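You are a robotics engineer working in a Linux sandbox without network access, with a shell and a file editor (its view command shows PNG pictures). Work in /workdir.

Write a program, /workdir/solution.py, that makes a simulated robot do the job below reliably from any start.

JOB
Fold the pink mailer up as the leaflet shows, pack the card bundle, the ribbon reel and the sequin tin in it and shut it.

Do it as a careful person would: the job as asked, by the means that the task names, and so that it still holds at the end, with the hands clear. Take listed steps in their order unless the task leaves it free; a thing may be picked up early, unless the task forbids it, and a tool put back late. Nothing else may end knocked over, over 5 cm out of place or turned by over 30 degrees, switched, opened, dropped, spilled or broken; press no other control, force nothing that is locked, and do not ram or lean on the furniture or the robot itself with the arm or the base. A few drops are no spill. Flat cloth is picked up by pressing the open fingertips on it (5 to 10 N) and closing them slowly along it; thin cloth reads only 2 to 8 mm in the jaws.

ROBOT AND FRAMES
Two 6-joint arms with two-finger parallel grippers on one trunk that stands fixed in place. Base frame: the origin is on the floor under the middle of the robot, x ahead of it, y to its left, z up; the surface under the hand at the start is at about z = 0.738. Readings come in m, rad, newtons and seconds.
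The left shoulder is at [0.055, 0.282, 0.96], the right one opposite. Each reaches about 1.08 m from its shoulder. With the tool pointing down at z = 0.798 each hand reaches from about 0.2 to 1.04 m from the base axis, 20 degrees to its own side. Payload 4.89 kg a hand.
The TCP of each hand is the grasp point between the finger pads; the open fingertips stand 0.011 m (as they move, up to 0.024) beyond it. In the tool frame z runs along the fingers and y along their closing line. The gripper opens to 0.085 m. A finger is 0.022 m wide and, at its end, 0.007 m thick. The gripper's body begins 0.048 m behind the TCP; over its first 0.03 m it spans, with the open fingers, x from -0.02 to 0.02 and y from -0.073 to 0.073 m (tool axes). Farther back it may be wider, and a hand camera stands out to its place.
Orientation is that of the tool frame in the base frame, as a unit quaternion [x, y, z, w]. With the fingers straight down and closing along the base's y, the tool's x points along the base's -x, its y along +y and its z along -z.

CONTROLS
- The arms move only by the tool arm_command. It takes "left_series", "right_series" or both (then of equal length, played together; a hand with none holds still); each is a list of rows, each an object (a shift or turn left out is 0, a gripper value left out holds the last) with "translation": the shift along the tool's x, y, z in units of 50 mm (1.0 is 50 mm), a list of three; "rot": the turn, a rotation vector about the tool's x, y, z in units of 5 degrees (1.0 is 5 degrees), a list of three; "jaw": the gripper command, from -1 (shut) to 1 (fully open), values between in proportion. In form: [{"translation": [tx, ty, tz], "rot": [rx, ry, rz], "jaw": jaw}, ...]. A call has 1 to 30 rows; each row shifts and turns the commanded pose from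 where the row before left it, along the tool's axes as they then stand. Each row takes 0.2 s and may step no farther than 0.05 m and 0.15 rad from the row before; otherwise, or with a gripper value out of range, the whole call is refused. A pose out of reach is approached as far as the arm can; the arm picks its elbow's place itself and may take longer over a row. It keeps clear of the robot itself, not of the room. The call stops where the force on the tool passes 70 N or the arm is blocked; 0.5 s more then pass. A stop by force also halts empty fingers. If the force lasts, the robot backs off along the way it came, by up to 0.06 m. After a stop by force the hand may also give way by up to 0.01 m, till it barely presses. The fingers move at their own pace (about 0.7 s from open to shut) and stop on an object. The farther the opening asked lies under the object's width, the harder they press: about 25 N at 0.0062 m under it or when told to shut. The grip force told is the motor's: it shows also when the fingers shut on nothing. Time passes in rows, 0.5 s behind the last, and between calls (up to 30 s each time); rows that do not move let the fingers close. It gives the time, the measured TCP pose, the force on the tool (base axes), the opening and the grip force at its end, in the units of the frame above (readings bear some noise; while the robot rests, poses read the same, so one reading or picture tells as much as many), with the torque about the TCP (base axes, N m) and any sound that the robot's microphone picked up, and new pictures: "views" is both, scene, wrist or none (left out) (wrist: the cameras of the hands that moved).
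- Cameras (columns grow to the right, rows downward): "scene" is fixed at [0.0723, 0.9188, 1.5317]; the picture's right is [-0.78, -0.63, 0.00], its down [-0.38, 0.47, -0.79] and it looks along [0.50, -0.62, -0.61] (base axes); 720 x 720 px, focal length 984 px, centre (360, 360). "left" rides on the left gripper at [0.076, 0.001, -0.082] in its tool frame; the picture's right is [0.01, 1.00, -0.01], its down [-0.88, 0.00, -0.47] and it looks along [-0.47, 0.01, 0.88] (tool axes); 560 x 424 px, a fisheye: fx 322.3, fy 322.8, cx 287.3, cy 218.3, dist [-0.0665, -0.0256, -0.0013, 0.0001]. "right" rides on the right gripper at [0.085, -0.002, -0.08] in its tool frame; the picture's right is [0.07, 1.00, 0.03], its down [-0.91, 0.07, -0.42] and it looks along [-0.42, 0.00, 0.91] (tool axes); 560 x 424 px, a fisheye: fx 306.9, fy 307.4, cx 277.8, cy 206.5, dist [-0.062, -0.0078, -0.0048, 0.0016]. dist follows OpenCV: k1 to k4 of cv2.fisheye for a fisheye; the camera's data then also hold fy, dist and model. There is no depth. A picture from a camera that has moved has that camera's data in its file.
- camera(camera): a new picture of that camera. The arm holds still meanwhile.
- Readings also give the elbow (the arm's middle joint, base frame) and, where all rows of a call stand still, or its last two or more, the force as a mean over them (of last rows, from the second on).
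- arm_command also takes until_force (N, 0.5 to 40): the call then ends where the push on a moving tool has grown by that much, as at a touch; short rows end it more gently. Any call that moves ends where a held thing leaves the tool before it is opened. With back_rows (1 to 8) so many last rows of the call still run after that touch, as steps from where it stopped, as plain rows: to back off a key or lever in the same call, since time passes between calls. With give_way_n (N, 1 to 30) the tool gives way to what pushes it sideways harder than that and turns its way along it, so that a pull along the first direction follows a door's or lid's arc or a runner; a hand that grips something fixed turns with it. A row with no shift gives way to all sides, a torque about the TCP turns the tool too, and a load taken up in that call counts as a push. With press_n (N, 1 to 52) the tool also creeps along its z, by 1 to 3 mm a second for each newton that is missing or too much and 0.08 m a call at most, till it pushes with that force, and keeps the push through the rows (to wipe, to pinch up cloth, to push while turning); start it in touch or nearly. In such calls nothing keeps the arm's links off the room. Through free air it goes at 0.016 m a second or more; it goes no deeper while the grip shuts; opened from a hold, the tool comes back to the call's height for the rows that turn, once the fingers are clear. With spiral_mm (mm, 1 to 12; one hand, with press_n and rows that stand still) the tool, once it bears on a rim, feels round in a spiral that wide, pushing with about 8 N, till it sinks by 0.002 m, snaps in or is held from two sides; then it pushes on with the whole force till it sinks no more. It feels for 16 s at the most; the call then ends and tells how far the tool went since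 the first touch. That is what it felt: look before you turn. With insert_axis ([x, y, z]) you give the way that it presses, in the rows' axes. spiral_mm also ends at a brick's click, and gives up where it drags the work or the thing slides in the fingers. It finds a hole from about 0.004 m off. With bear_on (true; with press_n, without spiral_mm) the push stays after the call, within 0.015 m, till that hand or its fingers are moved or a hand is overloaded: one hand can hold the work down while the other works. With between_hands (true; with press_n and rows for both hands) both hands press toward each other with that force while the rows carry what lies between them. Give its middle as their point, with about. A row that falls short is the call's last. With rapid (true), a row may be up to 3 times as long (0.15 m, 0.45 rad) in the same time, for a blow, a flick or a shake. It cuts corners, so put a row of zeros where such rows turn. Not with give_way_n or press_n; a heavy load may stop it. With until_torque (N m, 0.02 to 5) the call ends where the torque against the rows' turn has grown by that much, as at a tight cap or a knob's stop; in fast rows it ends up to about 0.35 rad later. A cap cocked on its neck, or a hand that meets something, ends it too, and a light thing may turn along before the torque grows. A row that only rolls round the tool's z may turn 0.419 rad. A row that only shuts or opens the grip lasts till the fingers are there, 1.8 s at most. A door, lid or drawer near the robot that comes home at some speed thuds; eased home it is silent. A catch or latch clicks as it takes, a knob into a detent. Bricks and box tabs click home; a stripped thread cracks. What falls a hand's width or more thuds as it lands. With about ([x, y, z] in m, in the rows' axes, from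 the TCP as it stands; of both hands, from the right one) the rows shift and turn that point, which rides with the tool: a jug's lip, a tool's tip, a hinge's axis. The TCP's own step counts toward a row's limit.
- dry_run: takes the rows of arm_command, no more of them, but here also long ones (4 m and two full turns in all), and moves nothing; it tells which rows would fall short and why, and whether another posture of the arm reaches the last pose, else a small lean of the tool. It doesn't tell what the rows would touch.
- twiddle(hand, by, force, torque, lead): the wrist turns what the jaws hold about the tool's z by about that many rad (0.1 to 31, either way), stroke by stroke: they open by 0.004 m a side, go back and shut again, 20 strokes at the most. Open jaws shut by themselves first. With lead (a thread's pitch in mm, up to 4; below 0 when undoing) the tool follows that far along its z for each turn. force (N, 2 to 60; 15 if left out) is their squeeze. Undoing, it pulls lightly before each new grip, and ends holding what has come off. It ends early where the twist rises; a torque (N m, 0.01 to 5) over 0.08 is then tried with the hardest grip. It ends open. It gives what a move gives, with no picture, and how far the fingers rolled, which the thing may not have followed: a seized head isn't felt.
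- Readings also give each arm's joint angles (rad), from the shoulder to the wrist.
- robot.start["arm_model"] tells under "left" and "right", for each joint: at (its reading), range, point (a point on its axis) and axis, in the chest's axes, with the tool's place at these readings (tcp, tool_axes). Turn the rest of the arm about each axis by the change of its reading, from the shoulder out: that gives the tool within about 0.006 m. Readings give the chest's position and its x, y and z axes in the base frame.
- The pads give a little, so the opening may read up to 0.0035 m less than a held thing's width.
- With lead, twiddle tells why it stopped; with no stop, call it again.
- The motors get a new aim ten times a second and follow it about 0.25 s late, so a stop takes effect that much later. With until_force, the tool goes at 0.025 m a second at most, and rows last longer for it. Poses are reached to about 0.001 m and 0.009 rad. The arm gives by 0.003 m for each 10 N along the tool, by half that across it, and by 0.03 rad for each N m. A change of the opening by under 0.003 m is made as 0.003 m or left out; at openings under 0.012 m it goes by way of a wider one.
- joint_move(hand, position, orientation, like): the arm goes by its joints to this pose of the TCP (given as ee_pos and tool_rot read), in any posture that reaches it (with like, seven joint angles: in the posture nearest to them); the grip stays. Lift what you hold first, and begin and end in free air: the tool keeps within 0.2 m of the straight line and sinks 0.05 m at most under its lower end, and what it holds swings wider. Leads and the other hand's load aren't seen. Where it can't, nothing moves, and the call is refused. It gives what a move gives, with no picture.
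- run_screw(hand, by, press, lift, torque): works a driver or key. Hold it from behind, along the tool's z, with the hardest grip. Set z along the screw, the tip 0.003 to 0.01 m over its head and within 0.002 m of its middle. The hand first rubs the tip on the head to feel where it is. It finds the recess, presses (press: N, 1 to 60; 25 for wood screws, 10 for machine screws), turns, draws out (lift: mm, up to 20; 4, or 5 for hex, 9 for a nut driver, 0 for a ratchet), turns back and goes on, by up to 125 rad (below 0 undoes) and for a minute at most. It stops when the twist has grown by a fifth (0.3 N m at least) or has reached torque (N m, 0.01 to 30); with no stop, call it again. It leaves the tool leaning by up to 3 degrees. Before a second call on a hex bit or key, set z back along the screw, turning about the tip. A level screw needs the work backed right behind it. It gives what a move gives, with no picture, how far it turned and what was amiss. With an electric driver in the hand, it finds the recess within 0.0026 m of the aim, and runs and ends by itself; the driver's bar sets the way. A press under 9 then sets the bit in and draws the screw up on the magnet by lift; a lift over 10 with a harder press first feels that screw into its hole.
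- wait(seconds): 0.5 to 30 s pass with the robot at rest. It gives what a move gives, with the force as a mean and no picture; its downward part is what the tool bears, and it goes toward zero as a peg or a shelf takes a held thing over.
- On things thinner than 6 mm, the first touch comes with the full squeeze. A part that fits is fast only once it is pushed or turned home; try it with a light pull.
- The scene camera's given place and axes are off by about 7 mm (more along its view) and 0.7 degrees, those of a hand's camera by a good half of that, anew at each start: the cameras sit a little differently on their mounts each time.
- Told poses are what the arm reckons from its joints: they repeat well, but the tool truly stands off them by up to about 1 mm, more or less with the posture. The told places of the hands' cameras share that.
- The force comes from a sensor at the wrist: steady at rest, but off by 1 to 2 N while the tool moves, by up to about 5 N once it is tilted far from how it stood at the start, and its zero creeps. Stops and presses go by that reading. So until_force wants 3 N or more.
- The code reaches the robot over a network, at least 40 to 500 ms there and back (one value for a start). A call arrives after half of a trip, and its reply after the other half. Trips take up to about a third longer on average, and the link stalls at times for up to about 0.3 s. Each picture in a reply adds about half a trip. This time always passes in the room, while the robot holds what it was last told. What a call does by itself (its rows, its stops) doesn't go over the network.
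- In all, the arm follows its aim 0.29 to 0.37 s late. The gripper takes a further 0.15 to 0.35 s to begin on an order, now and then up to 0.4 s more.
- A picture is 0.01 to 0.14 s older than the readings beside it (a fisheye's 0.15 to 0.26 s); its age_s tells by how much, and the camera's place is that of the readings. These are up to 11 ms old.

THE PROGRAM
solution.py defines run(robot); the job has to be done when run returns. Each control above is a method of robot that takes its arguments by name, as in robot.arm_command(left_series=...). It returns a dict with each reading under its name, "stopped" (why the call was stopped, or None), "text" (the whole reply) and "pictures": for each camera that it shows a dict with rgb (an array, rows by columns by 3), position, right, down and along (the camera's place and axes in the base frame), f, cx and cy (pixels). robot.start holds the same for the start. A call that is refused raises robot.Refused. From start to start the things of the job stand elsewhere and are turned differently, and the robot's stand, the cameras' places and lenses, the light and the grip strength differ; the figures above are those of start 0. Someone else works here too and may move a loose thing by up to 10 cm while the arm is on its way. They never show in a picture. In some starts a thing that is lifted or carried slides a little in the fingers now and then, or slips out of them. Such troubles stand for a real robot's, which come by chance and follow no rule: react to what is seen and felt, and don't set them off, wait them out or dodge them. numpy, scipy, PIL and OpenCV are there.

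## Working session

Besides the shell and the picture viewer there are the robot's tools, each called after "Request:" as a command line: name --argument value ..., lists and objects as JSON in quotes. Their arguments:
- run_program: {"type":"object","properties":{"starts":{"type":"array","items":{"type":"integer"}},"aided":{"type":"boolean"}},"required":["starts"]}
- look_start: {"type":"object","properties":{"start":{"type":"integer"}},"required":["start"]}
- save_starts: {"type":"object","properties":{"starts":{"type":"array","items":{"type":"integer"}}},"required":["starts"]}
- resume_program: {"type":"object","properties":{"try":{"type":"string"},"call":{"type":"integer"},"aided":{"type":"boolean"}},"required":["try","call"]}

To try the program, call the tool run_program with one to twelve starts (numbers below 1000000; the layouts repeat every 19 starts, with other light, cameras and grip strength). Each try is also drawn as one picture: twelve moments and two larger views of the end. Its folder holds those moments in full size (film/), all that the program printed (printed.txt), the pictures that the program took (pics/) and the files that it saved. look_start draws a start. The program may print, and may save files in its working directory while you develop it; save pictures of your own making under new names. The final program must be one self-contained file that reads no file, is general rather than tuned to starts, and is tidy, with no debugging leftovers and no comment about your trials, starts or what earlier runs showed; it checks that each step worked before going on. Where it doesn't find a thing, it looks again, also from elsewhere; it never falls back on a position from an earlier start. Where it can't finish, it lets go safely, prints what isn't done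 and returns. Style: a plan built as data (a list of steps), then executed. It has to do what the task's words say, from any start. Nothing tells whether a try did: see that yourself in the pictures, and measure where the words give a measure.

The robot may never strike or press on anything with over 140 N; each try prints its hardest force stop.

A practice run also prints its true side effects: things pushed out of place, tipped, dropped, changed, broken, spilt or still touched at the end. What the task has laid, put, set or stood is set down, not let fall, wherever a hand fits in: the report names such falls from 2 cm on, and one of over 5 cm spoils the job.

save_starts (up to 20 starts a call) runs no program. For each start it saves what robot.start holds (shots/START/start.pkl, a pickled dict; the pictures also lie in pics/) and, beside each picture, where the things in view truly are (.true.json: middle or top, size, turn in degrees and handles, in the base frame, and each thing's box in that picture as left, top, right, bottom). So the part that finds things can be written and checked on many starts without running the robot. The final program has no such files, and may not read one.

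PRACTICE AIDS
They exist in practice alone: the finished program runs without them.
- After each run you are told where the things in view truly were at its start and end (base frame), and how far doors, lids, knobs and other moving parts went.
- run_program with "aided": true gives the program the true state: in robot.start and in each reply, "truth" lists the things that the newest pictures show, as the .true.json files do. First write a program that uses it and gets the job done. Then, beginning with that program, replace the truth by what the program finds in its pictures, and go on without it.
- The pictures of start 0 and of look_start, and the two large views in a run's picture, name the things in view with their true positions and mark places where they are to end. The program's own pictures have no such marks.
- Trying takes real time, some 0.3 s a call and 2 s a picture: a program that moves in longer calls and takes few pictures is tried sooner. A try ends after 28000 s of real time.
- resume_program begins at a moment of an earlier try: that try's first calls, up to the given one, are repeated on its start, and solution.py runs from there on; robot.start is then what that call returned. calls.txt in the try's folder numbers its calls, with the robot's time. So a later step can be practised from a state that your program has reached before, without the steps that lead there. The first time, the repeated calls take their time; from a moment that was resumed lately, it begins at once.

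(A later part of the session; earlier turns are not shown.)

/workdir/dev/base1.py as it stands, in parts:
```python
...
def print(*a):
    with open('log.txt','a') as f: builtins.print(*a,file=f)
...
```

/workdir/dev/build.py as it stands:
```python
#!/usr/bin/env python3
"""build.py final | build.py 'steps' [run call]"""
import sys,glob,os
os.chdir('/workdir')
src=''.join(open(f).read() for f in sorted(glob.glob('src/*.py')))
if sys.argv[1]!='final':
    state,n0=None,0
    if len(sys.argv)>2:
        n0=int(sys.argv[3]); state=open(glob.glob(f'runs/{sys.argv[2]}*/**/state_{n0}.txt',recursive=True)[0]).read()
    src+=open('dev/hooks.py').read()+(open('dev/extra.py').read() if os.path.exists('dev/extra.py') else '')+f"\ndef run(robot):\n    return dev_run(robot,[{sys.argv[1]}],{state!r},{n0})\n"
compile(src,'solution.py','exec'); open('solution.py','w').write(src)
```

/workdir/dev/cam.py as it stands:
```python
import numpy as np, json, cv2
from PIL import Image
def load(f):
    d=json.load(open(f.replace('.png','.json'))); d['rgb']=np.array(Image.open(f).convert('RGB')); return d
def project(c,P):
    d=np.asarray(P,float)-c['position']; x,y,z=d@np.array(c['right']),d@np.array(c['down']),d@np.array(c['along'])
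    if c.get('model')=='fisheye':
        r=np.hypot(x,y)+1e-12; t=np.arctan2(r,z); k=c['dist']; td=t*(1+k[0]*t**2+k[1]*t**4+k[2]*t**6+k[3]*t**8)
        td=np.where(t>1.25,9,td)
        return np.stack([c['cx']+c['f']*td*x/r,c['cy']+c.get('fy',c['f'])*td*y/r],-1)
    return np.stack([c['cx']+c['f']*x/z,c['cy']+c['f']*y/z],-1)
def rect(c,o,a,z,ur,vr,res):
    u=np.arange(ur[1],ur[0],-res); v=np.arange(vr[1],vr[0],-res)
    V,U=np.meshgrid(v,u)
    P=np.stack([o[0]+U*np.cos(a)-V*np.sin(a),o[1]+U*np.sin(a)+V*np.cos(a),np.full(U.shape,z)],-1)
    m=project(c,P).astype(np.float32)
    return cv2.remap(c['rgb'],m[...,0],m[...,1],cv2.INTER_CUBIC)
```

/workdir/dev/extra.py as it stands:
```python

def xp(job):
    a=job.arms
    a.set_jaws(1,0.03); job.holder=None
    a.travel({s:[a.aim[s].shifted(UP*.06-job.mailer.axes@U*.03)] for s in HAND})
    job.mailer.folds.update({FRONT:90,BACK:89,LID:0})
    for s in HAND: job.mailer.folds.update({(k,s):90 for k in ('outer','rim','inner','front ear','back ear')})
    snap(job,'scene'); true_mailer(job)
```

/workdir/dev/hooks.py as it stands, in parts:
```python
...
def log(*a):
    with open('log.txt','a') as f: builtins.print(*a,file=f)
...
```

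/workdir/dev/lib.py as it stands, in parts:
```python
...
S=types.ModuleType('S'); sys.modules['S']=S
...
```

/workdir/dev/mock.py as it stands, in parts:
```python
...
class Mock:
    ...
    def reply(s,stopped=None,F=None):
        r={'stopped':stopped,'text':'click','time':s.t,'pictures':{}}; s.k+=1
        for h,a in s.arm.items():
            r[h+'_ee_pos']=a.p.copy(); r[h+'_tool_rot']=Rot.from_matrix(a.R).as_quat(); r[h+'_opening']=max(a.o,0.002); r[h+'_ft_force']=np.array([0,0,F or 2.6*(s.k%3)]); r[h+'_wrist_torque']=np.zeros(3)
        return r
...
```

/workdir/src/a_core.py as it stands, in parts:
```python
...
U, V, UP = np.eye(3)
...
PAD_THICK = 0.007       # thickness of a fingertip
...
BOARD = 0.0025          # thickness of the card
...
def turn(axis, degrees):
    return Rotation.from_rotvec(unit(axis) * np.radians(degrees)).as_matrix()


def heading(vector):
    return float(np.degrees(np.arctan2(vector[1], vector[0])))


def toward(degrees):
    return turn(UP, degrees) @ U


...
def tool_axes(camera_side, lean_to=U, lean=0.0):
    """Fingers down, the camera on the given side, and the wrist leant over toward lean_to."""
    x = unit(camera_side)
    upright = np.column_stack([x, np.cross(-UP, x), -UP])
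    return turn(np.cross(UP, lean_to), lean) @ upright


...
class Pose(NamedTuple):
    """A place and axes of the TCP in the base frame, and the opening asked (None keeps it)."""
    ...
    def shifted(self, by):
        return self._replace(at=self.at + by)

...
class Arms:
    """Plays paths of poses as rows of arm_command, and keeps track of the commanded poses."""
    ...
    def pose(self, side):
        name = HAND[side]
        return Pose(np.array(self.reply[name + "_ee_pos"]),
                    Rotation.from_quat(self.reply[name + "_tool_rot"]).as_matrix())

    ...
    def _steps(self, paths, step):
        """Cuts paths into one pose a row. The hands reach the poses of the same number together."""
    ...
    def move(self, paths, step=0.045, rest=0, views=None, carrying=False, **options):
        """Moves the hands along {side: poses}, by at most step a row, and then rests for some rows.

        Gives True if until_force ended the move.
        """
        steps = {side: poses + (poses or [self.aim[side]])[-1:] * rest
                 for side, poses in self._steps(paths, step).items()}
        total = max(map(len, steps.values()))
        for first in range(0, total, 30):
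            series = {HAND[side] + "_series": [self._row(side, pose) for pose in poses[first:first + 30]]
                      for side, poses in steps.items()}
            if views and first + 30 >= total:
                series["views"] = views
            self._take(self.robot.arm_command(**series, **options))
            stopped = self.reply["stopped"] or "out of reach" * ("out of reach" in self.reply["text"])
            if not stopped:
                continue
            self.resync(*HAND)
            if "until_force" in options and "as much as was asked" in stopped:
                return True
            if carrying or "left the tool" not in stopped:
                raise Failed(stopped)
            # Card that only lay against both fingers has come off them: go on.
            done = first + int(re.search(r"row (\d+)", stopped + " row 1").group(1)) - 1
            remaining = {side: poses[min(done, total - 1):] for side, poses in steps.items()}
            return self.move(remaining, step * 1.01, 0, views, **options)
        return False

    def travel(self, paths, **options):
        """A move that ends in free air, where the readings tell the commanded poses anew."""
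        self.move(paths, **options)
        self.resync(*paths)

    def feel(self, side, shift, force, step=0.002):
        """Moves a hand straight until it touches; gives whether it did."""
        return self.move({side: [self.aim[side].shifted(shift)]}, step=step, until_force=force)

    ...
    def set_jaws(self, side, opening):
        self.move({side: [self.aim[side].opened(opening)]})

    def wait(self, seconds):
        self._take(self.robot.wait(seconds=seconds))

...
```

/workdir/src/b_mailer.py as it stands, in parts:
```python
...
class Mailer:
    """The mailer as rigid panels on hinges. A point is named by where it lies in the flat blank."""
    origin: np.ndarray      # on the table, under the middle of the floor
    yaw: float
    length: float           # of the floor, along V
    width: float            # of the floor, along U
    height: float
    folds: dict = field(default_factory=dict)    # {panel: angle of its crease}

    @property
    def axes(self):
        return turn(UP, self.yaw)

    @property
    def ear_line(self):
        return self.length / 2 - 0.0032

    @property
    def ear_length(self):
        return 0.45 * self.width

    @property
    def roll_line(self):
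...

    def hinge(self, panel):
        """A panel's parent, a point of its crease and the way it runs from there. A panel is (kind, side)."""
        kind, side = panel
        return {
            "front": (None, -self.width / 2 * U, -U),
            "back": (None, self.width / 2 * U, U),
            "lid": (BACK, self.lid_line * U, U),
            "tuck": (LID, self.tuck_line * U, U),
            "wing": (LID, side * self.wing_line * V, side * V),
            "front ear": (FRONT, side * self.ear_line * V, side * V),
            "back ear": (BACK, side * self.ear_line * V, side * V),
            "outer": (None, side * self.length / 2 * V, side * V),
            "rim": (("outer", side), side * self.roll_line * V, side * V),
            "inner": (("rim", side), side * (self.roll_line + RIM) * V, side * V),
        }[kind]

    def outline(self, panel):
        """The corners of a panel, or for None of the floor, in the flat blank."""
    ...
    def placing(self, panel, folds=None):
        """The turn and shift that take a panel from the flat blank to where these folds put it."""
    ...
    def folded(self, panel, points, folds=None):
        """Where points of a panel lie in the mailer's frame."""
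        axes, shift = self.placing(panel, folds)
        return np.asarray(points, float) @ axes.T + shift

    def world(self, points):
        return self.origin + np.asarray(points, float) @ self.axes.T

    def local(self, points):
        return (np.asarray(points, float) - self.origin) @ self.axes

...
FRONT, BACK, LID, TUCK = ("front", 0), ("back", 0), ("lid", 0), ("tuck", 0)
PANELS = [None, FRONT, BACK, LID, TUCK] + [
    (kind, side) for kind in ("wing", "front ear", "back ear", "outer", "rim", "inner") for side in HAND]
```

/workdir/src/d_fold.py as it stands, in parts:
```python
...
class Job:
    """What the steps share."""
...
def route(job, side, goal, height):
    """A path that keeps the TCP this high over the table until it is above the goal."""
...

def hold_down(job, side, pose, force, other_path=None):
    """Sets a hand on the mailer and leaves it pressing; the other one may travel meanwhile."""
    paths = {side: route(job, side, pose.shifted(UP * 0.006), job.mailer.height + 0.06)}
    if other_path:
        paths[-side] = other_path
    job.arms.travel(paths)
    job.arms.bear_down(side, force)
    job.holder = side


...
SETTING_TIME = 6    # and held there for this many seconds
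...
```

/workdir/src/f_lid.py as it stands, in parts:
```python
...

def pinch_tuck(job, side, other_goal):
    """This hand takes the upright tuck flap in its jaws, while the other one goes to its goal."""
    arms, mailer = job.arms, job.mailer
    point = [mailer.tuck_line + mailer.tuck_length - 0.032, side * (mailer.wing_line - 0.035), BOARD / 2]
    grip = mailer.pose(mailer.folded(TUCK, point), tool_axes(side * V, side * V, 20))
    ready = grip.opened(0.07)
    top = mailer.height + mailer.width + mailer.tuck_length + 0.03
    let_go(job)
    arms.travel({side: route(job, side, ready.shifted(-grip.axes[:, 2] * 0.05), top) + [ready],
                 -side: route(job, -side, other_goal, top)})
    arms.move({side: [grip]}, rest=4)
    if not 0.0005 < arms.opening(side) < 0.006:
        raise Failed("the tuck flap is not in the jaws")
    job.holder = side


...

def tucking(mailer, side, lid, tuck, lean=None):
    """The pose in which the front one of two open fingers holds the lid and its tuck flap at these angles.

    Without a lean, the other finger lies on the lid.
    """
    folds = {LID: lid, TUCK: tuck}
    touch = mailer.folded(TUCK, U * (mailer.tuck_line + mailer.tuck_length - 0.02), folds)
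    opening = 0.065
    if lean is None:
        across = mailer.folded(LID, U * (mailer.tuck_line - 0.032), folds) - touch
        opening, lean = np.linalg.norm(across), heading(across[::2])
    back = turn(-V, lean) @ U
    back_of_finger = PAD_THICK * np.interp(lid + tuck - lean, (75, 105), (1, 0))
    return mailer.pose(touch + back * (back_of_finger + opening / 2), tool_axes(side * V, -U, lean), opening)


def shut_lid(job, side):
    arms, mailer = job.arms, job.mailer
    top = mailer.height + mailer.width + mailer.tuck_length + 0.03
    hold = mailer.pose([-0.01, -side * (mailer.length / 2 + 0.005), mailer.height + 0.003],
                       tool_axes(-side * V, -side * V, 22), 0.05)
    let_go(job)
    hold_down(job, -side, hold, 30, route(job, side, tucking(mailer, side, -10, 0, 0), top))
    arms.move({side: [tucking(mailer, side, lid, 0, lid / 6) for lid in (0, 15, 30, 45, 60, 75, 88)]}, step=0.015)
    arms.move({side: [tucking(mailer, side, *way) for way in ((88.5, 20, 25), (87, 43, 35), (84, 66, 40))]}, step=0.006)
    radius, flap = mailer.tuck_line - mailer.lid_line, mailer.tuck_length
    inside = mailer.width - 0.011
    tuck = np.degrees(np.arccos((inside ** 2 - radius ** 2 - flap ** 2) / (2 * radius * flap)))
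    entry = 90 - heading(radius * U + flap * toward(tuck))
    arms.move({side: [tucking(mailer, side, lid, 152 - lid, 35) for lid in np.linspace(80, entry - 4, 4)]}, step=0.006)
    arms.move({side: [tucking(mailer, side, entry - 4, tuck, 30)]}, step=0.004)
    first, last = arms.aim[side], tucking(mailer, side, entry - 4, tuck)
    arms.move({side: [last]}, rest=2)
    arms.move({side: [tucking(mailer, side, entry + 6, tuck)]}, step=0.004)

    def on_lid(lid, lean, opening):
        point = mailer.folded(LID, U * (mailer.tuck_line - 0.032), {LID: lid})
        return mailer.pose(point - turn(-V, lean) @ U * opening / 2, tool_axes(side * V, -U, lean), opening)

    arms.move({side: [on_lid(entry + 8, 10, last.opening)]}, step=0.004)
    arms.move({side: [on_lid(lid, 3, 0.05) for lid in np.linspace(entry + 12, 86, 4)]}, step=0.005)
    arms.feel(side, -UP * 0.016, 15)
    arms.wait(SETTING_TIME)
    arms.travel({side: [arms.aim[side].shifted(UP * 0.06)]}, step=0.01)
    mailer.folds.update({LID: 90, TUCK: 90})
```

Request:
resume_program --try "036_start0" --call 141 --aided true

```text
start 0: the program ran to its end; ended at 435 s after 36 calls; force stops 0; side effects: none; picture: runs/038_start0/film.png
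truly, at the start (base frame, m): pink mailer middle [0.604, 0.19, 0.739], turned -88.0 degrees; card bundle middle [0.778, -0.031, 0.751], turned 53.0 degrees; pink mailer inside top [0.609, 0.19, 0.741], turned -88.0 degrees; ribbon reel middle [0.815, -0.127, 0.751], turned 34.0 degrees; sequin tin middle [0.805, -0.198, 0.752], turned -122.0 degrees; pink mailer left front ear middle [0.506, 0.313, 0.739], turned to -0.0 degrees (shut 90.0, open 0.0); pink mailer left outer wall middle [0.599, 0.323, 0.739], turned to 0.0 degrees (shut 90.0, open 0.0); pink mailer front wall middle [0.509, 0.186, 0.739], turned to 0.0 degrees (shut 90.0, open 0.0); pink mailer left wall top middle [0.598, 0.358, 0.739], turned to 0.0 degrees (shut 90.0, open 0.0); pink mailer left inner wall middle [0.597, 0.392, 0.739], turned to 0.0 degrees (shut 90.0, open 0.0); pink mailer left back ear middle [0.694, 0.32, 0.739], turned to 0.0 degrees (shut 90.0, open 0.0); pink mailer back wall middle [0.7, 0.193, 0.739], turned to -0.0 degrees (shut 90.0, open 0.0); pink mailer right front ear middle [0.514, 0.06, 0.739], turned to -0.0 degrees (shut 90.0, open 0.0); pink mailer right outer wall middle [0.609, 0.056, 0.739], turned to 0.0 degrees (shut 90.0, open 0.0); mug middle [0.685, -0.416, 0.789], turned -142.0 degrees; pink mailer left lid wing middle [0.789, 0.31, 0.739], turned to 0.0 degrees (shut 90.0, open 0.0)
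truly, at the end (base frame, m): pink mailer middle [0.614, 0.182, 0.739], turned -83.0 degrees; card bundle middle [0.778, -0.031, 0.751], turned 53.0 degrees; pink mailer inside top [0.618, 0.183, 0.741], turned -83.0 degrees; ribbon reel middle [0.815, -0.127, 0.751], turned 34.0 degrees; pink mailer left wall top middle [0.603, 0.281, 0.802], turned to 91.6 degrees (shut 90.0, open 0.0); pink mailer left lid wing middle [0.646, 0.275, 0.865], turned to 95.3 degrees (shut 90.0, open 0.0); pink mailer tuck flap middle [0.681, 0.19, 0.954], turned to -1.0 degrees (shut 90.0, open 0.0); pink mailer left outer wall middle [0.602, 0.284, 0.771], turned to 89.6 degrees (shut 90.0, open 0.0); pink mailer left inner wall middle [0.603, 0.277, 0.771], turned to 87.7 degrees (shut 90.0, open 0.0); pink mailer lid middle [0.679, 0.19, 0.864], turned to -0.7 degrees (shut 90.0, open 0.0); pink mailer front wall middle [0.55, 0.175, 0.77], turned to 89.8 degrees (shut 90.0, open 0.0); pink mailer back wall middle [0.678, 0.19, 0.771], turned to 89.6 degrees (shut 90.0, open 0.0); pink mailer right lid wing middle [0.666, 0.1, 0.865], turned to 95.8 degrees (shut 90.0, open 0.0); pink mailer right wall top middle [0.625, 0.084, 0.802], turned to 79.5 degrees (shut 90.0, open 0.0); pink mailer right inner wall middle [0.625, 0.088, 0.772], turned to 99.7 degrees (shut 90.0, open 0.0); pink mailer right front ear middle [0.589, 0.08, 0.769], turned to 89.6 degrees (shut 90.0, open 0.0)
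truly, parts that move: pink mailer left front ear turns from 90 (shut) to 0 (open) degrees: -0 at the start, -0 to 89.9 on the way, 89.6 at the end; pink mailer left outer wall turns from 90 (shut) to 0 (open) degrees: 0 at the start, 0 to 90.4 on the way, 89.6 at the end; pink mailer front wall turns from 90 (shut) to 0 (open) degrees: 0 at the start, 0 to 89.8 on the way, 89.8 at the end; pink mailer left wall top turns from 90 (shut) to 0 (open) degrees: 0 at the start, 0 to 93.1 on the way, 91.6 at the end; pink mailer left inner wall turns from 90 (shut) to 0 (open) degrees: 0 at the start, 0 to 87.7 on the way, 87.7 at the end; pink mailer left back ear turns from 90 (shut) to 0 (open) degrees: 0 at the start, 0 to 89.9 on the way, 89.6 at the end; pink mailer back wall turns from 90 (shut) to 0 (open) degrees: -0 at the start, -0 to 89.8 on the way, 89.6 at the end; pink mailer right front ear turns from 90 (shut) to 0 (open) degrees: -0 at the start, -0 to 90 on the way, 89.6 at the end
```

```bash
cd /workdir && dev/l
```

```text
/workdir/runs/038_start0
== xp () t=353 real=0 call=141 F=90 B=88 lid=-2 Lfe=90 Lbe=90 Lo=90 Lt=93 Li=88 Rfe=90 Rbe=90 Ro=90 Rt=80 Ri=100 Rw=53 |box(0,0,1) y-0 t0
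142 xp:2 l o30.3; Rw=56 |box(1,-3,0) y1 t0
143 xp:3 l o30.3; r o30.3; Rw=67
144 snap:1  taken
== fold_wing (-1,) t=356 real=5 call=144 F=90 B=89 lid=-2 Lfe=90 Lbe=90 Lo=90 Lt=92 Li=88 Rfe=90 Rbe=90 Ro=90 Rt=80 Ri=100 Rw=67 |box(0,0,1) y-0 t0
145 pinch_tuck:8 l o70.4; r; 
146 pinch_tuck:10 l o2.7; lid=-0
147 fold_wing:4 r F(-2,-1,-1); Rw=162 |box(4,1,1) y1 t0
148 fold_wing:5 l F(2,-0,1) o3.1; r F(-3,-1,-0); 
149 fold_wing:6 r; Rw=96
== fold_wing (1,) t=374 real=29 call=149 F=90 B=90 Lfe=90 Lbe=90 Lo=90 Lt=92 Li=88 Rfe=90 Rbe=90 Ro=90 Rt=80 Ri=100 Rw=96 |box(5,0,1) y-0 t0
150 let_go:5 l o40.1; 
151 let_go:6 l o40.1; 
152 pinch_tuck:8 l; r o70.4; 
153 pinch_tuck:10 r o2.7; |box(3,1,1) y-0 t0
154 fold_wing:4 l F(-1,2,-1); Lw=161 |box(5,-2,1) y-0 t0
155 fold_wing:5 l; r F(1,-2,0) o2.7; 
156 fold_wing:6 l; Lw=95
== snap () t=395 real=57 call=156 F=90 B=90 Lfe=90 Lbe=90 Lo=90 Lt=92 Li=88 Lw=95 Rfe=90 Rbe=90 Ro=90 Rt=80 Ri=100 Rw=96 |box(4,-0,1) y1 t0
157 snap:1  taken
== shut_lid (-1,) t=395 real=58 call=157 F=90 B=90 Lfe=90 Lbe=90 Lo=90 Lt=92 Li=88 Lw=95 Rfe=90 Rbe=90 Ro=90 Rt=80 Ri=100 Rw=96 |box(4,-0,1) y1 t0
158 let_go:5 r o40.1; 
159 let_go:6 r o40.1; 
160 hold_down:5 l o50.3; r e(-23,-21,38) o64.9;  right hand out of reach, approached as far as the arm can: row 14 (row 14: joint 3 at its end (1 is at the shoulder); short by 0.0
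161 hold_down:6 l F(-2,-1,25) e(1,0,-10) o52.0; 
162 shut_lid:7 [l F(-2,-1,29)] r e(172,-16,165) o64.9;  right hand out of reach, approached as far as the arm can: row 2 (row 2: joint 3 at its end (1 is at the shoulder); short by 0.014
163 shut_lid:8 r F(-1,-1,3) e(168,-16,169) o70.0; lid=-5
164 shut_lid:13 r e(179,-18,159) o65.6; lid=-1
165 shut_lid:14 r e(177,-17,157) o65.6; 
166 shut_lid:16 r e(177,-18,160) o40.5; 
167 shut_lid:17 r e(173,-17,163) o40.5; 
168 shut_lid:23 r e(172,-18,158) o40.5;  right hand out of reach, approached as far as the arm can: row 4 (row 4: joint 3 at its end (1 is at the shoulder); short by 0.004
169 shut_lid:24 r e(178,-18,179) o50.3;  right hand out of reach, approached as far as the arm can: row 1 (row 1: joint 3 at its end (1 is at the shoulder); short by 0.002
170 shut_lid:25 r e(178,-16,179) o50.3; 
171 shut_lid:26 l F(0,-1,29) o52.0; r e(178,-16,179) o50.3; 
172 shut_lid:27 r e(176,-20,144) o50.3;  right hand out of reach, approached as far as the arm can: row 4 (row 4: joint 3 at its end (1 is at the shoulder); short by 0.009
== let_go () t=431 real=102 call=172 F=90 B=90 Lfe=90 Lbe=90 Lo=90 Lt=92 Li=88 Lw=95 Rfe=90 Rbe=90 Ro=90 Rt=80 Ri=100 Rw=96 |box(5,0,1) y1 t0
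173 let_go:6 l e(-1,-0,-21) o49.0;  LEFT-TOOL
174 let_go:6 l o49.0; 
== snap ('scene', 'left', 'right') t=434 real=104 call=174 F=90 B=90 Lfe=90 Lbe=90 Lo=90 Lt=92 Li=88 Lw=95 Rfe=90 Rbe=90 Ro=90 Rt=80 Ri=100 Rw=96 |box(5,-1,1) y1 t0
175 snap:1  taken
176 snap:1  taken
177 snap:1  taken
== end t=434 real=106 call=177 F=90 B=90 Lfe=90 Lbe=90 Lo=90 Lt=92 Li=88 Lw=95 Rfe=90 Rbe=90 Ro=90 Rt=80 Ri=100 Rw=96 |box(5,-1,1) y1 t0
```

```bash
cd /workdir && ls src dev runs/038_start0 && python3 - <<'E'
import re
p='src/a_core.py'; s=open(p).read()
s=s.replace('''            stopped = self.reply["stopped"]
            if not stopped:''','''            stopped = self.reply["stopped"] or "out of reach" * ("out of reach" in self.reply["text"])
            if not stopped:''')
open(p,'w').write(s)
E
dev/build.py '(true_mailer,),(shut_lid,1),(let_go,),(snap,"scene","left","right")' 038 157
```

```text
dev:
base0.py
base1.py
build.py
cam.py
e1.py
extra.py
geo.py
hooks.py
l
lib.py
m.py
mock.py
p

runs/038_start0:
calls.txt
film
film.png
log.txt
pics
printed.txt
solution.py
state_144.txt
state_149.txt
state_156.txt
state_157.txt
state_172.txt
state_174.txt
state_177.txt

src:
a_core.py
b_mailer.py
c_vision.py
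d_fold.py
f_lid.py
```

Request:
resume_program --try "038_start0" --call 157 --aided true

```text
start 0: the program ran to its end; ended at 448 s after 23 calls; force stops 0; side effects: none; picture: runs/039_start0/film.png
truly, at the start (base frame, m): pink mailer middle [0.604, 0.19, 0.739], turned -88.0 degrees; card bundle middle [0.778, -0.031, 0.751], turned 53.0 degrees; pink mailer inside top [0.609, 0.19, 0.741], turned -88.0 degrees; ribbon reel middle [0.815, -0.127, 0.751], turned 34.0 degrees; sequin tin middle [0.805, -0.198, 0.752], turned -122.0 degrees; pink mailer left front ear middle [0.506, 0.313, 0.739], turned to -0.0 degrees (shut 90.0, open 0.0); pink mailer left outer wall middle [0.599, 0.323, 0.739], turned to 0.0 degrees (shut 90.0, open 0.0); pink mailer front wall middle [0.509, 0.186, 0.739], turned to 0.0 degrees (shut 90.0, open 0.0); pink mailer left wall top middle [0.598, 0.358, 0.739], turned to 0.0 degrees (shut 90.0, open 0.0); pink mailer left inner wall middle [0.597, 0.392, 0.739], turned to 0.0 degrees (shut 90.0, open 0.0); pink mailer left back ear middle [0.694, 0.32, 0.739], turned to 0.0 degrees (shut 90.0, open 0.0); pink mailer back wall middle [0.7, 0.193, 0.739], turned to -0.0 degrees (shut 90.0, open 0.0); pink mailer right front ear middle [0.514, 0.06, 0.739], turned to -0.0 degrees (shut 90.0, open 0.0); pink mailer right outer wall middle [0.609, 0.056, 0.739], turned to 0.0 degrees (shut 90.0, open 0.0); mug middle [0.685, -0.416, 0.789], turned -142.0 degrees; pink mailer left lid wing middle [0.789, 0.31, 0.739], turned to 0.0 degrees (shut 90.0, open 0.0)
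truly, at the end (base frame, m): pink mailer middle [0.543, 0.191, 0.739], turned -94.0 degrees; card bundle middle [0.778, -0.031, 0.751], turned 53.0 degrees; pink mailer inside top [0.547, 0.19, 0.741], turned -94.0 degrees; pink mailer lid middle [0.554, 0.19, 0.836], turned to 55.4 degrees (shut 90.0, open 0.0); pink mailer tuck flap middle [0.479, 0.195, 0.886], turned to -0.1 degrees (shut 90.0, open 0.0); pink mailer right outer wall middle [0.536, 0.089, 0.771], turned to 89.7 degrees (shut 90.0, open 0.0); pink mailer right wall top middle [0.537, 0.092, 0.802], turned to 79.8 degrees (shut 90.0, open 0.0); pink mailer right inner wall middle [0.537, 0.096, 0.772], turned to 99.5 degrees (shut 90.0, open 0.0); pink mailer right lid wing middle [0.535, 0.101, 0.817], turned to 92.7 degrees (shut 90.0, open 0.0); pink mailer back wall middle [0.606, 0.187, 0.771], turned to 91.1 degrees (shut 90.0, open 0.0); pink mailer left lid wing middle [0.547, 0.279, 0.817], turned to 95.0 degrees (shut 90.0, open 0.0); pink mailer front wall middle [0.479, 0.195, 0.77], turned to 90.6 degrees (shut 90.0, open 0.0); pink mailer left wall top middle [0.549, 0.289, 0.802], turned to 91.4 degrees (shut 90.0, open 0.0); pink mailer left inner wall middle [0.549, 0.285, 0.771], turned to 87.9 degrees (shut 90.0, open 0.0); pink mailer left outer wall middle [0.549, 0.293, 0.771], turned to 89.6 degrees (shut 90.0, open 0.0); gift board middle [0.798, -0.107, 0.74], turned 12.0 degrees
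truly, parts that move: pink mailer left front ear turns from 90 (shut) to 0 (open) degrees: -0 at the start, -0 to 89.6 on the way, 89.6 at the end; pink mailer left outer wall turns from 90 (shut) to 0 (open) degrees: 0 at the start, 0 to 89.6 on the way, 89.6 at the end; pink mailer front wall turns from 90 (shut) to 0 (open) degrees: 0 at the start, 0 to 91.1 on the way, 90.6 at the end; pink mailer left wall top turns from 90 (shut) to 0 (open) degrees: 0 at the start, 0 to 92.9 on the way, 91.4 at the end; pink mailer left inner wall turns from 90 (shut) to 0 (open) degrees: 0 at the start, 0 to 87.9 on the way, 87.9 at the end; pink mailer left back ear turns from 90 (shut) to 0 (open) degrees: 0 at the start, 0 to 89.6 on the way, 89.6 at the end; pink mailer back wall turns from 90 (shut) to 0 (open) degrees: -0 at the start, -0 to 91.2 on the way, 91.1 at the end; pink mailer right front ear turns from 90 (shut) to 0 (open) degrees: -0 at the start, -0 to 89.6 on the way, 89.6 at the end
```

```bash
cd /workdir && dev/l
```

```text
/workdir/runs/039_start0
== true_mailer () t=395 real=0 call=157 F=90 B=90 Lfe=90 Lbe=90 Lo=90 Lt=92 Li=88 Lw=95 Rfe=90 Rbe=90 Ro=90 Rt=80 Ri=100 Rw=96 |box(4,-0,1) y1 t0
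== shut_lid (1,) t=395 real=0 call=157 F=90 B=90 Lfe=90 Lbe=90 Lo=90 Lt=92 Li=88 Lw=95 Rfe=90 Rbe=90 Ro=90 Rt=80 Ri=100 Rw=96 |box(0,0,1) y0 t0
158 let_go:5 r o40.1; 
159 let_go:6 r o40.1; 
160 hold_down:5 l o65.6; r o50.0; lid=13 Rw=93 |box(-23,9,1) y-10 t0
161 hold_down:6 r F(6,-1,20) e(4,0,-11) o52.0; 
162 hold_down:6 r e(-3,-1,-14) o50.7; |box(-27,14,1) y-10 t0 LEFT-TOOL
163 hold_down:6 r e(-1,0,-54) o49.0; |box(-27,16,1) y-9 t0
164 hold_down:6 r F(-6,-1,30) e(0,1,-3) o53.0; 
165 hold_down:6 r F(-5,-1,29) o50.0; 
166 shut_lid:7 l o66.0; [r F(-6,-0,29)] lid=84 |box(-51,14,1) y-10 t0
167 shut_lid:8 l F(-4,0,13) e(-3,-0,5) o68.7; lid=89 tuck=12 |box(-34,15,1) y-9 t0
168 shut_lid:13 l o65.3; lid=72 tuck=1
169 shut_lid:14 l o65.3; 
170 shut_lid:16 l o40.8; |box(-37,16,1) y-9 t0
171 shut_lid:17 l o41.1; lid=85
172 shut_lid:23 l o41.1; lid=72 |box(-51,16,1) y-10 t0
173 shut_lid:24 l F(0,-0,2) o50.0; lid=85 |box(-62,16,1) y-11 t0
174 shut_lid:25 l F(0,1,3) e(-1,-0,12) o50.3; lid=88 touch
175 shut_lid:26 l F(-0,-1,5) o50.3; r F(-6,-0,29) o50.3; 
176 shut_lid:27 l o50.0; lid=55 |box(-68,17,1) y-11 t0
== let_go () t=445 real=62 call=176 F=91 B=91 lid=55 Lfe=90 Lbe=90 Lo=90 Lt=91 Li=88 Lw=95 Rfe=90 Rbe=90 Ro=90 Rt=80 Ri=100 Rw=93 |box(-68,17,1) y-11 t0
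177 let_go:6 r e(-0,-1,-14) o50.0; 
== snap ('scene', 'left', 'right') t=447 real=64 call=177 F=91 B=91 lid=55 Lfe=90 Lbe=90 Lo=90 Lt=91 Li=88 Lw=95 Rfe=90 Rbe=90 Ro=90 Rt=80 Ri=100 Rw=93 |box(-68,17,1) y-11 t0
178 snap:1  taken
179 snap:1  taken
180 snap:1  taken
== end t=447 real=66 call=180 F=91 B=91 lid=55 Lfe=90 Lbe=90 Lo=90 Lt=91 Li=88 Lw=95 Rfe=90 Rbe=90 Ro=90 Rt=80 Ri=100 Rw=93 |box(-68,17,1) y-11 t0
```

```bash
cd /workdir && cat > dev/body.py <<'E'
"""Point cloud of the gripper in the tool frame, and distances to the mailer's panels."""
import numpy as np, functools
def ring(poly,xs,step=.006):
    P=np.array(poly,float); out=[]
    for a,b in zip(P,np.roll(P,-1,0)):
        for t in np.arange(0,1,1/max(1,np.ceil(np.linalg.norm(b-a)/step))): out+=[[x,*(a+(b-a)*t)] for x in xs]
    return out
def bar(a,b,r):
    a,b=np.array(a),np.array(b); d=(b-a)/np.linalg.norm(b-a)*r; n=np.array([-d[1],d[0]]); return [a+n,b+n,b+.7*(n+d),b+d,b+.7*(d-n),b-n,a-n,a-d]
@functools.lru_cache(200)
def cloud(mm):
    h=mm/2000; jy=h+.0075; jz=.0609+np.sqrt(.0575**2-(jy-.0132)**2); tip=jz+.0445
    q=np.arctan2(.037,.044)-np.arctan2(jy-.0132,jz-.0609); c,s=np.cos(q),np.sin(q)
    D=(.0306+.0315*c+.0061*s,.0549+.0315*s-.0061*c); F=(jy+.018,jz-.0065)
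    parts={'pad':ring([(h,tip),(h+.007,tip),(h+.010,tip-.02),(h+.014,tip-.037),(h,tip-.037)],(-.011,0,.011)),
     'heel':ring([(h+.002,tip-.04),(h+.015,tip-.04),(h+.030,tip-.046),(h+.032,tip-.052),(h+.026,tip-.058),(h+.003,tip-.05)],(-.0135,0,.0135))+ring(bar(F,D,.0065),(-.0135,0,.0135)),
     'link':ring(bar((.0132,.0609),(jy,jz),.006),(-.02,-.01,0,.01,.02))}
    for k in parts: p=np.array(parts[k]); parts[k]=np.vstack([p,p*[1,-1,1]])
    A=np.linspace(0,2*np.pi,28,endpoint=False)
    parts['body']=np.array([[rx*np.cos(a),ry*np.sin(a),z] for z,rx,ry in ((.075,.008,.01),(.075,.02,.03),(.07,.03,.04),(.06,.0375,.0425),(.045,.0375,.0425),(.03,.0375,.04),(.01,.0375,.0375),(-.01,.0375,.0375),(-.04,.04,.04),(-.07,.04,.04)) for a in A])
    parts['plug']=np.array([[x,y,z] for x in (-.045,-.06) for y in (-.01,0,.01) for z in (.024,.012,0)])
    parts['cam']=np.array([[x,y,z] for x,z in ((.06,.055),(.075,.062),(.09,.064),(.105,.059),(.11,.04),(.1,.025),(.07,.02)) for y in (-.022,-.011,0,.011,.022)])
    names=np.concatenate([[k]*len(v) for k,v in parts.items()]); return np.vstack(list(parts.values()))-[0,0,.1385],names
def panel_dist(m,panel,local,folds=None):
    R,t=m.placing(panel,folds); p=(local-t)@R; C=m.outline(panel)[:,:2]; E=np.roll(C,-1,0)-C; N=np.stack([E[:,1],-E[:,0]],1); N/=np.linalg.norm(N,axis=1)[:,None]
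    if ((C.mean(0)-C[0])@N[0])>0: N=-N
    out=(p[:,:2]@N.T-(C*N).sum(1)).max(1); dz=np.abs(p[:,2]-.00125)-.00125
    return np.where((out<0)&(dz<.002),out*(dz<0)+dz,np.hypot(np.maximum(out,0),np.maximum(dz,0)))
def near(m,panels,at,axes,opening,folds=None,limit=.006):
    P,names=cloud(int(round(opening*1000))); L=m.local(at+P@axes.T); out={}
    for panel in panels:
        d=panel_dist(m,panel,L,folds)
        for k in set(names[d<limit]): out[(str(k),panel)]=d[names==k].min()
    return out
def pname(p): return 'floor' if p is None else {1:'L',-1:'R',0:''}[p[1]]+p[0].replace(' ','')
E
cat > /tmp/t.py <<'E'
import sys; sys.path.insert(0,'/workdir/dev')
from lib import *; import body,base64
d=pickle.loads(base64.b64decode(open('/workdir/runs/038_start0/state_157.txt').read()))
m=S.Mailer(**d['mailer'][2]); m.origin=m.world([.004,0,0]); m.yaw+=1
class R: start=pickle.load(open('/workdir/shots/0/start.pkl','rb'))
a=S.Arms(R); a.aim={k:S.Pose(*v) for k,v in d['aim'].items()}; a.aim[-1]=a.aim[-1].shifted(S.UP*.04); job=S.Job(a,m)
top=m.height+m.width+m.tuck_length+.03; side=1
hold=m.pose([-0.01,-side*(m.length/2+0.005),m.height+0.009],S.tool_axes(-side*S.V,-side*S.V,22),0.05)
st=a._steps({-1:S.route(job,-1,hold,m.height+.06),1:S.route(job,1,S.tucking(m,1,-10,0,0),top)},.02)
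for s in st:
    for i,p in enumerate(st[s]): print(s,i,np.round(m.local(p.at)*1000),p.opening,{(k[0],body.pname(k[1])):round(v*1000) for k,v in body.near(m,S.PANELS,p.at,p.axes,p.opening or 0).items()})
E
python3 /tmp/t.py | awk '/\(/'
```

```text
-1 1 [ 46. -76. 241.] 0.05 {('pad', 'tuck'): 2}
-1 2 [ 38. -81. 224.] 0.05 {('link', 'tuck'): 3, ('pad', 'tuck'): -21, ('heel', 'tuck'): 3}
-1 3 [ 30. -87. 207.] 0.05 {('pad', 'lid'): 3, ('link', 'tuck'): -8, ('pad', 'tuck'): -6, ('heel', 'tuck'): 1, ('pad', 'Rwing'): 3}
-1 4 [ 22. -92. 190.] 0.05 {('heel', 'tuck'): 3, ('pad', 'Rwing'): 1}
-1 5 [ 14. -98. 174.] 0.05 {('pad', 'Rwing'): 0}
-1 6 [   6. -103.  157.] 0.05 {('pad', 'Rwing'): -24}
-1 7 [  -2. -109.  140.] 0.05 {('pad', 'Rwing'): 2}
```

```bash
cd /workdir && python3 - <<'E'
p='src/b_mailer.py'; s=open(p).read()
s=s.replace('''    def hinge(self, panel):''','''    @property
    def top(self):
        """The height of the highest corner."""
        return max(self.folded(panel, self.outline(panel))[:, 2].max() for panel in PANELS)

    def hinge(self, panel):''')
open(p,'w').write(s)
p='src/d_fold.py'; s=open(p).read()
s=s.replace('''def hold_down(job, side, pose, force, other_path=None):''','''def hold_down(job, side, pose, force, other_path=None, height=None):''')
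s=s.replace("pose.shifted(UP * 0.006), job.mailer.height + 0.06)}","pose.shifted(UP * 0.006), height or job.mailer.height + 0.06)}")
open(p,'w').write(s)
p='src/f_lid.py'; s=open(p).read()
s=s.replace("tucking(mailer, side, -10, 0, 0), top))","tucking(mailer, side, -10, 0, 0), top), top)")
open(p,'w').write(s)
E
dev/build.py '(true_mailer,),(shut_lid,1),(let_go,),(snap,"scene","left","right")' 038 157
```

```text
(no output)
```

Request:
resume_program --try "038_start0" --call 157 --aided true

```text
start 0: the program ran to its end; ended at 442 s after 21 calls; force stops 0; side effects: hm mailer flap is still touched; picture: runs/040_start0/film.png
truly, at the start (base frame, m): pink mailer middle [0.604, 0.19, 0.739], turned -88.0 degrees; card bundle middle [0.778, -0.031, 0.751], turned 53.0 degrees; pink mailer inside top [0.609, 0.19, 0.741], turned -88.0 degrees; ribbon reel middle [0.815, -0.127, 0.751], turned 34.0 degrees; sequin tin middle [0.805, -0.198, 0.752], turned -122.0 degrees; pink mailer left front ear middle [0.506, 0.313, 0.739], turned to -0.0 degrees (shut 90.0, open 0.0); pink mailer left outer wall middle [0.599, 0.323, 0.739], turned to 0.0 degrees (shut 90.0, open 0.0); pink mailer front wall middle [0.509, 0.186, 0.739], turned to 0.0 degrees (shut 90.0, open 0.0); pink mailer left wall top middle [0.598, 0.358, 0.739], turned to 0.0 degrees (shut 90.0, open 0.0); pink mailer left inner wall middle [0.597, 0.392, 0.739], turned to 0.0 degrees (shut 90.0, open 0.0); pink mailer left back ear middle [0.694, 0.32, 0.739], turned to 0.0 degrees (shut 90.0, open 0.0); pink mailer back wall middle [0.7, 0.193, 0.739], turned to -0.0 degrees (shut 90.0, open 0.0); pink mailer right front ear middle [0.514, 0.06, 0.739], turned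 to -0.0 degrees (shut 90.0, open 0.0); pink mailer right outer wall middle [0.609, 0.056, 0.739], turned to 0.0 degrees (shut 90.0, open 0.0); mug middle [0.685, -0.416, 0.789], turned -142.0 degrees; pink mailer left lid wing middle [0.789, 0.31, 0.739], turned to 0.0 degrees (shut 90.0, open 0.0)
truly, at the end (base frame, m): pink mailer middle [0.614, 0.182, 0.739], turned -84.0 degrees; card bundle middle [0.778, -0.031, 0.751], turned 53.0 degrees; pink mailer inside top [0.619, 0.183, 0.741], turned -84.0 degrees; pink mailer tuck flap middle [0.536, 0.174, 0.857], turned to 17.0 degrees (shut 90.0, open 0.0); pink mailer right lid wing middle [0.619, 0.094, 0.807], turned to 95.8 degrees (shut 90.0, open 0.0); pink mailer right wall top middle [0.624, 0.084, 0.802], turned to 79.6 degrees (shut 90.0, open 0.0); pink mailer lid middle [0.62, 0.183, 0.828], turned to 64.1 degrees (shut 90.0, open 0.0); pink mailer right inner wall middle [0.624, 0.088, 0.772], turned to 99.7 degrees (shut 90.0, open 0.0); pink mailer right outer wall middle [0.625, 0.081, 0.771], turned to 89.7 degrees (shut 90.0, open 0.0); pink mailer front wall middle [0.551, 0.176, 0.77], turned to 90.6 degrees (shut 90.0, open 0.0); pink mailer left lid wing middle [0.602, 0.27, 0.807], turned to 95.2 degrees (shut 90.0, open 0.0); pink mailer left wall top middle [0.604, 0.281, 0.802], turned to 91.6 degrees (shut 90.0, open 0.0); pink mailer left inner wall middle [0.604, 0.277, 0.771], turned to 87.7 degrees (shut 90.0, open 0.0); pink mailer left outer wall middle [0.604, 0.284, 0.771], turned to 89.6 degrees (shut 90.0, open 0.0); pink mailer back wall middle [0.677, 0.189, 0.771], turned to 91.2 degrees (shut 90.0, open 0.0); gift board middle [0.798, -0.107, 0.74], turned 12.0 degrees
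truly, parts that move: pink mailer left front ear turns from 90 (shut) to 0 (open) degrees: -0 at the start, -0 to -0 on the way, -0 at the end; pink mailer left outer wall turns from 90 (shut) to 0 (open) degrees: 0 at the start, 0 to 89.6 on the way, 89.6 at the end; pink mailer front wall turns from 90 (shut) to 0 (open) degrees: 0 at the start, 0 to 91.3 on the way, 90.6 at the end; pink mailer left wall top turns from 90 (shut) to 0 (open) degrees: 0 at the start, 0 to 91.7 on the way, 91.6 at the end; pink mailer left inner wall turns from 90 (shut) to 0 (open) degrees: 0 at the start, 0 to 87.7 on the way, 87.7 at the end; pink mailer left back ear turns from 90 (shut) to 0 (open) degrees: 0 at the start, 0 to 0 on the way, 0 at the end; pink mailer back wall turns from 90 (shut) to 0 (open) degrees: -0 at the start, -0 to 91.2 on the way, 91.2 at the end; pink mailer right front ear turns from 90 (shut) to 0 (open) degrees: -0 at the start, -0 to 89.6 on the way, 89.6 at the end
```

```bash
cd /workdir && dev/l; dev/p
```

```text
/workdir/runs/040_start0
== true_mailer () t=395 real=0 call=157 F=90 B=90 Lfe=90 Lbe=90 Lo=90 Lt=92 Li=88 Lw=95 Rfe=90 Rbe=90 Ro=90 Rt=80 Ri=100 Rw=96 |box(4,-0,1) y1 t0
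== shut_lid (1,) t=395 real=0 call=157 F=90 B=90 Lfe=90 Lbe=90 Lo=90 Lt=92 Li=88 Lw=95 Rfe=90 Rbe=90 Ro=90 Rt=80 Ri=100 Rw=96 |box(0,0,1) y0 t0
158 let_go:5 r o40.1; 
159 let_go:6 r o40.1; 
160 hold_down:5 l o65.6; r o50.0; 
161 hold_down:6 r F(-3,-1,25) e(1,0,-9) o52.0; 
162 hold_down:6 r F(-2,-1,29) o52.0; 
163 shut_lid:7 l o66.0; [r F(-2,-1,30)] lid=85 tuck=3
164 shut_lid:8 l F(-9,2,6) e(-3,1,3) o67.7; F=91 lid=87 tuck=42
165 shut_lid:13 l o66.0; lid=75 tuck=19 |box(2,-0,1) y-1 t0
166 shut_lid:14 l o65.6; lid=77
167 shut_lid:16 l o40.8; 
168 shut_lid:17 l o40.8; lid=86
169 shut_lid:23 l o40.8; lid=78
170 shut_lid:24 l F(0,-1,2) o50.0; lid=84
171 shut_lid:25 l F(-0,-0,5) e(1,1,10) o49.0; lid=88 tuck=17 touch
172 shut_lid:26 l F(1,-0,3) o50.3; r F(-2,-1,30) o52.0; 
173 shut_lid:27 l o50.0; lid=64
== let_go () t=439 real=60 call=173 F=91 B=91 lid=64 tuck=17 Lfe=90 Lbe=90 Lo=90 Lt=92 Li=88 Lw=95 Rfe=90 Rbe=90 Ro=90 Rt=80 Ri=100 Rw=96 |box(2,-0,1) y-1 t0
174 let_go:6 r e(-2,1,-16) o49.6;  LEFT-TOOL
175 let_go:6 r o49.6; 
== snap ('scene', 'left', 'right') t=441 real=63 call=175 F=91 B=91 lid=64 tuck=17 Lfe=90 Lbe=90 Lo=90 Lt=92 Li=88 Lw=95 Rfe=90 Rbe=90 Ro=90 Rt=80 Ri=100 Rw=96 |box(1,-0,1) y-1 t0
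176 snap:1  taken
177 snap:1  taken
178 snap:1  taken
== end t=441 real=67 call=178 F=91 B=91 lid=64 tuck=17 Lfe=90 Lbe=90 Lo=90 Lt=92 Li=88 Lw=95 Rfe=90 Rbe=90 Ro=90 Rt=80 Ri=100 Rw=96 |box(1,-0,1) y-1 t0
```

View /tmp/a.png

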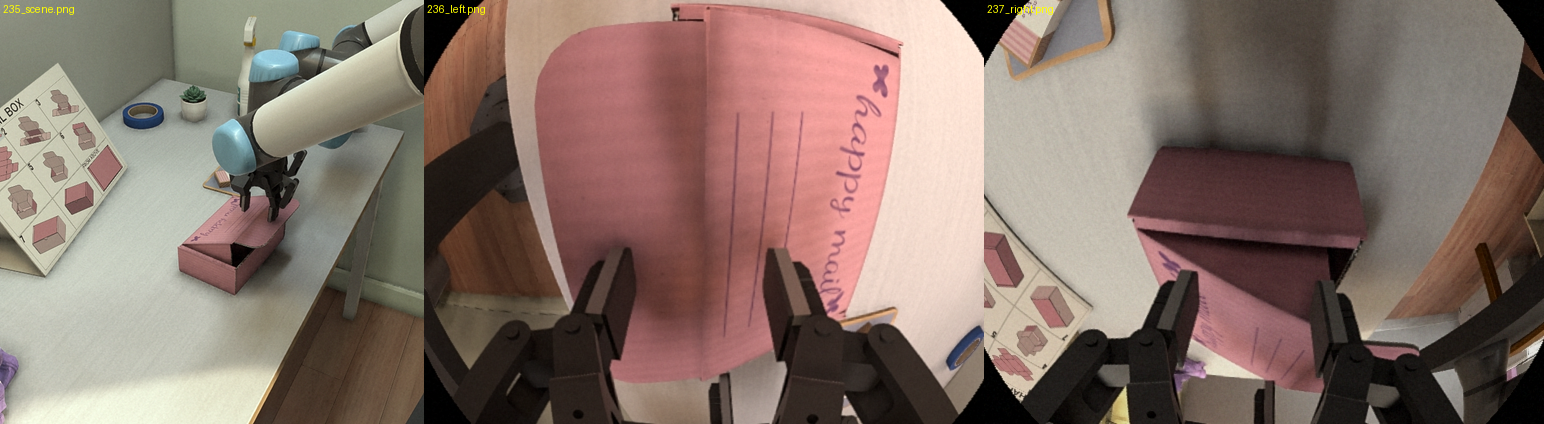

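```bash
cd /workdir && python3 - <<'E'
p='src/f_lid.py'; s=open(p).read()
s=s.replace('''def pinch_tuck(job, side, other_goal):''','''def tuck_grip(mailer, side, angle):
    """The pose of a hand that has the upright lid's tuck flap in its jaws at this angle."""
    point = [mailer.tuck_line + mailer.tuck_length - 0.032, side * (mailer.wing_line - 0.035), BOARD / 2]
    return mailer.pose(mailer.folded(TUCK, point, {TUCK: angle}), turn(-V, angle) @ tool_axes(side * V, side * V, 20))


def pinch_tuck(job, side, other_goal):''')
s=s.replace('''    point = [mailer.tuck_line + mailer.tuck_length - 0.032, side * (mailer.wing_line - 0.035), BOARD / 2]
    grip = mailer.pose(mailer.folded(TUCK, point), tool_axes(side * V, side * V, 20))
''','''    grip = tuck_grip(mailer, side, 0)
''')
s=s[:s.index('def tucking')]+'''def fold_tuck(job, side):
    arms, mailer = job.arms, job.mailer
    hold = mailer.pose([-0.01, -side * (mailer.length / 2 + 0.005), mailer.height + 0.003],
                       tool_axes(-side * V, -side * V, 22), 0.05)
    arms.travel({-side: [hold.shifted(-hold.axes[:, 2] * 0.09)]})
    hold_down(job, -side, hold, 30)
    arms.move({side: [tuck_grip(mailer, side, angle) for angle in np.linspace(0, 88, 12)]})
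    arms.wait(SETTING_TIME)
    arms.move({side: [tuck_grip(mailer, side, angle) for angle in np.linspace(88, 50, 6)]})
    arms.set_jaws(side, 0.045)
    arms.travel({side: [arms.aim[side].shifted(-arms.aim[side].axes[:, 2] * 0.05)]})
    mailer.folds[TUCK] = 48


def shut_lid(job, side):
    arms, mailer = job.arms, job.mailer
    radius, flap, inside = mailer.tuck_line - mailer.lid_line, mailer.tuck_length, mailer.width - 0.014
    tuck = np.degrees(np.arccos((inside ** 2 - radius ** 2 - flap ** 2) / (2 * radius * flap)))
    entry = 90 - heading(radius * U + flap * toward(tuck))
    on_flap, on_lid = U * (mailer.tuck_line + 0.62 * flap), U * (mailer.tuck_line - 0.8 * flap)
    across = mailer.folded(LID, on_lid, {LID: entry}) - mailer.folded(TUCK, on_flap, {LID: entry, TUCK: tuck})
    opening, lean = np.linalg.norm(across), heading(across[::2])

    def guiding(lid, angle):
        """The front finger holds the flap in; from the entry on the back one lies on the lid."""
        slant = lean + max(0, lid - entry)
        back_of_finger = PAD_THICK * np.interp(lid + angle - slant, (75, 105), (1, 0))
        point = mailer.folded(TUCK, on_flap, {LID: lid, TUCK: angle})
        return mailer.pose(point + turn(-V, slant) @ U * (back_of_finger + opening / 2), tool_axes(side * V, -U, slant), opening)

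    def pressing(lid, slant, width):
        point = mailer.folded(LID, on_lid, {LID: lid})
        return mailer.pose(point - turn(-V, slant) @ U * width / 2, tool_axes(side * V, -U, slant), width)

    log(tuck, entry, opening, lean)
    arms.travel({side: route(job, side, guiding(0, 20), mailer.top + 0.04)})
    arms.move({side: [guiding(*way) for way in ((0, 45), (4, 60), (8, 80), (12, 100))]}, step=0.006)
    arms.move({side: [guiding(lid, 100) for lid in np.linspace(20, entry - 10, 5)]}, step=0.01)
    arms.move({side: [guiding(entry - 6, tuck)]}, step=0.004)
    arms.move({side: [guiding(entry, tuck), guiding(entry + 7, tuck)]}, step=0.004)
    arms.move({side: [pressing(entry + 8, 12, opening)]}, step=0.004)
    arms.move({side: [pressing(entry + 9, 5, opening + 0.015)]}, step=0.004)
    arms.move({side: [pressing(lid, 5, opening + 0.015) for lid in np.linspace(entry + 12, 86, 4)]}, step=0.005)
    arms.feel(side, -UP * 0.02, 15)
    arms.wait(SETTING_TIME)
    arms.travel({side: [arms.aim[side].shifted(UP * 0.1)]}, step=0.01)
    mailer.folds.update({LID: 90, TUCK: 90})
'''
open(p,'w').write(s)
E
dev/build.py '(fold_tuck,-1),(true_mailer,),(shut_lid,-1),(let_go,),(snap,"scene","left","right")' 038 157
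```

```text
(no output)
```

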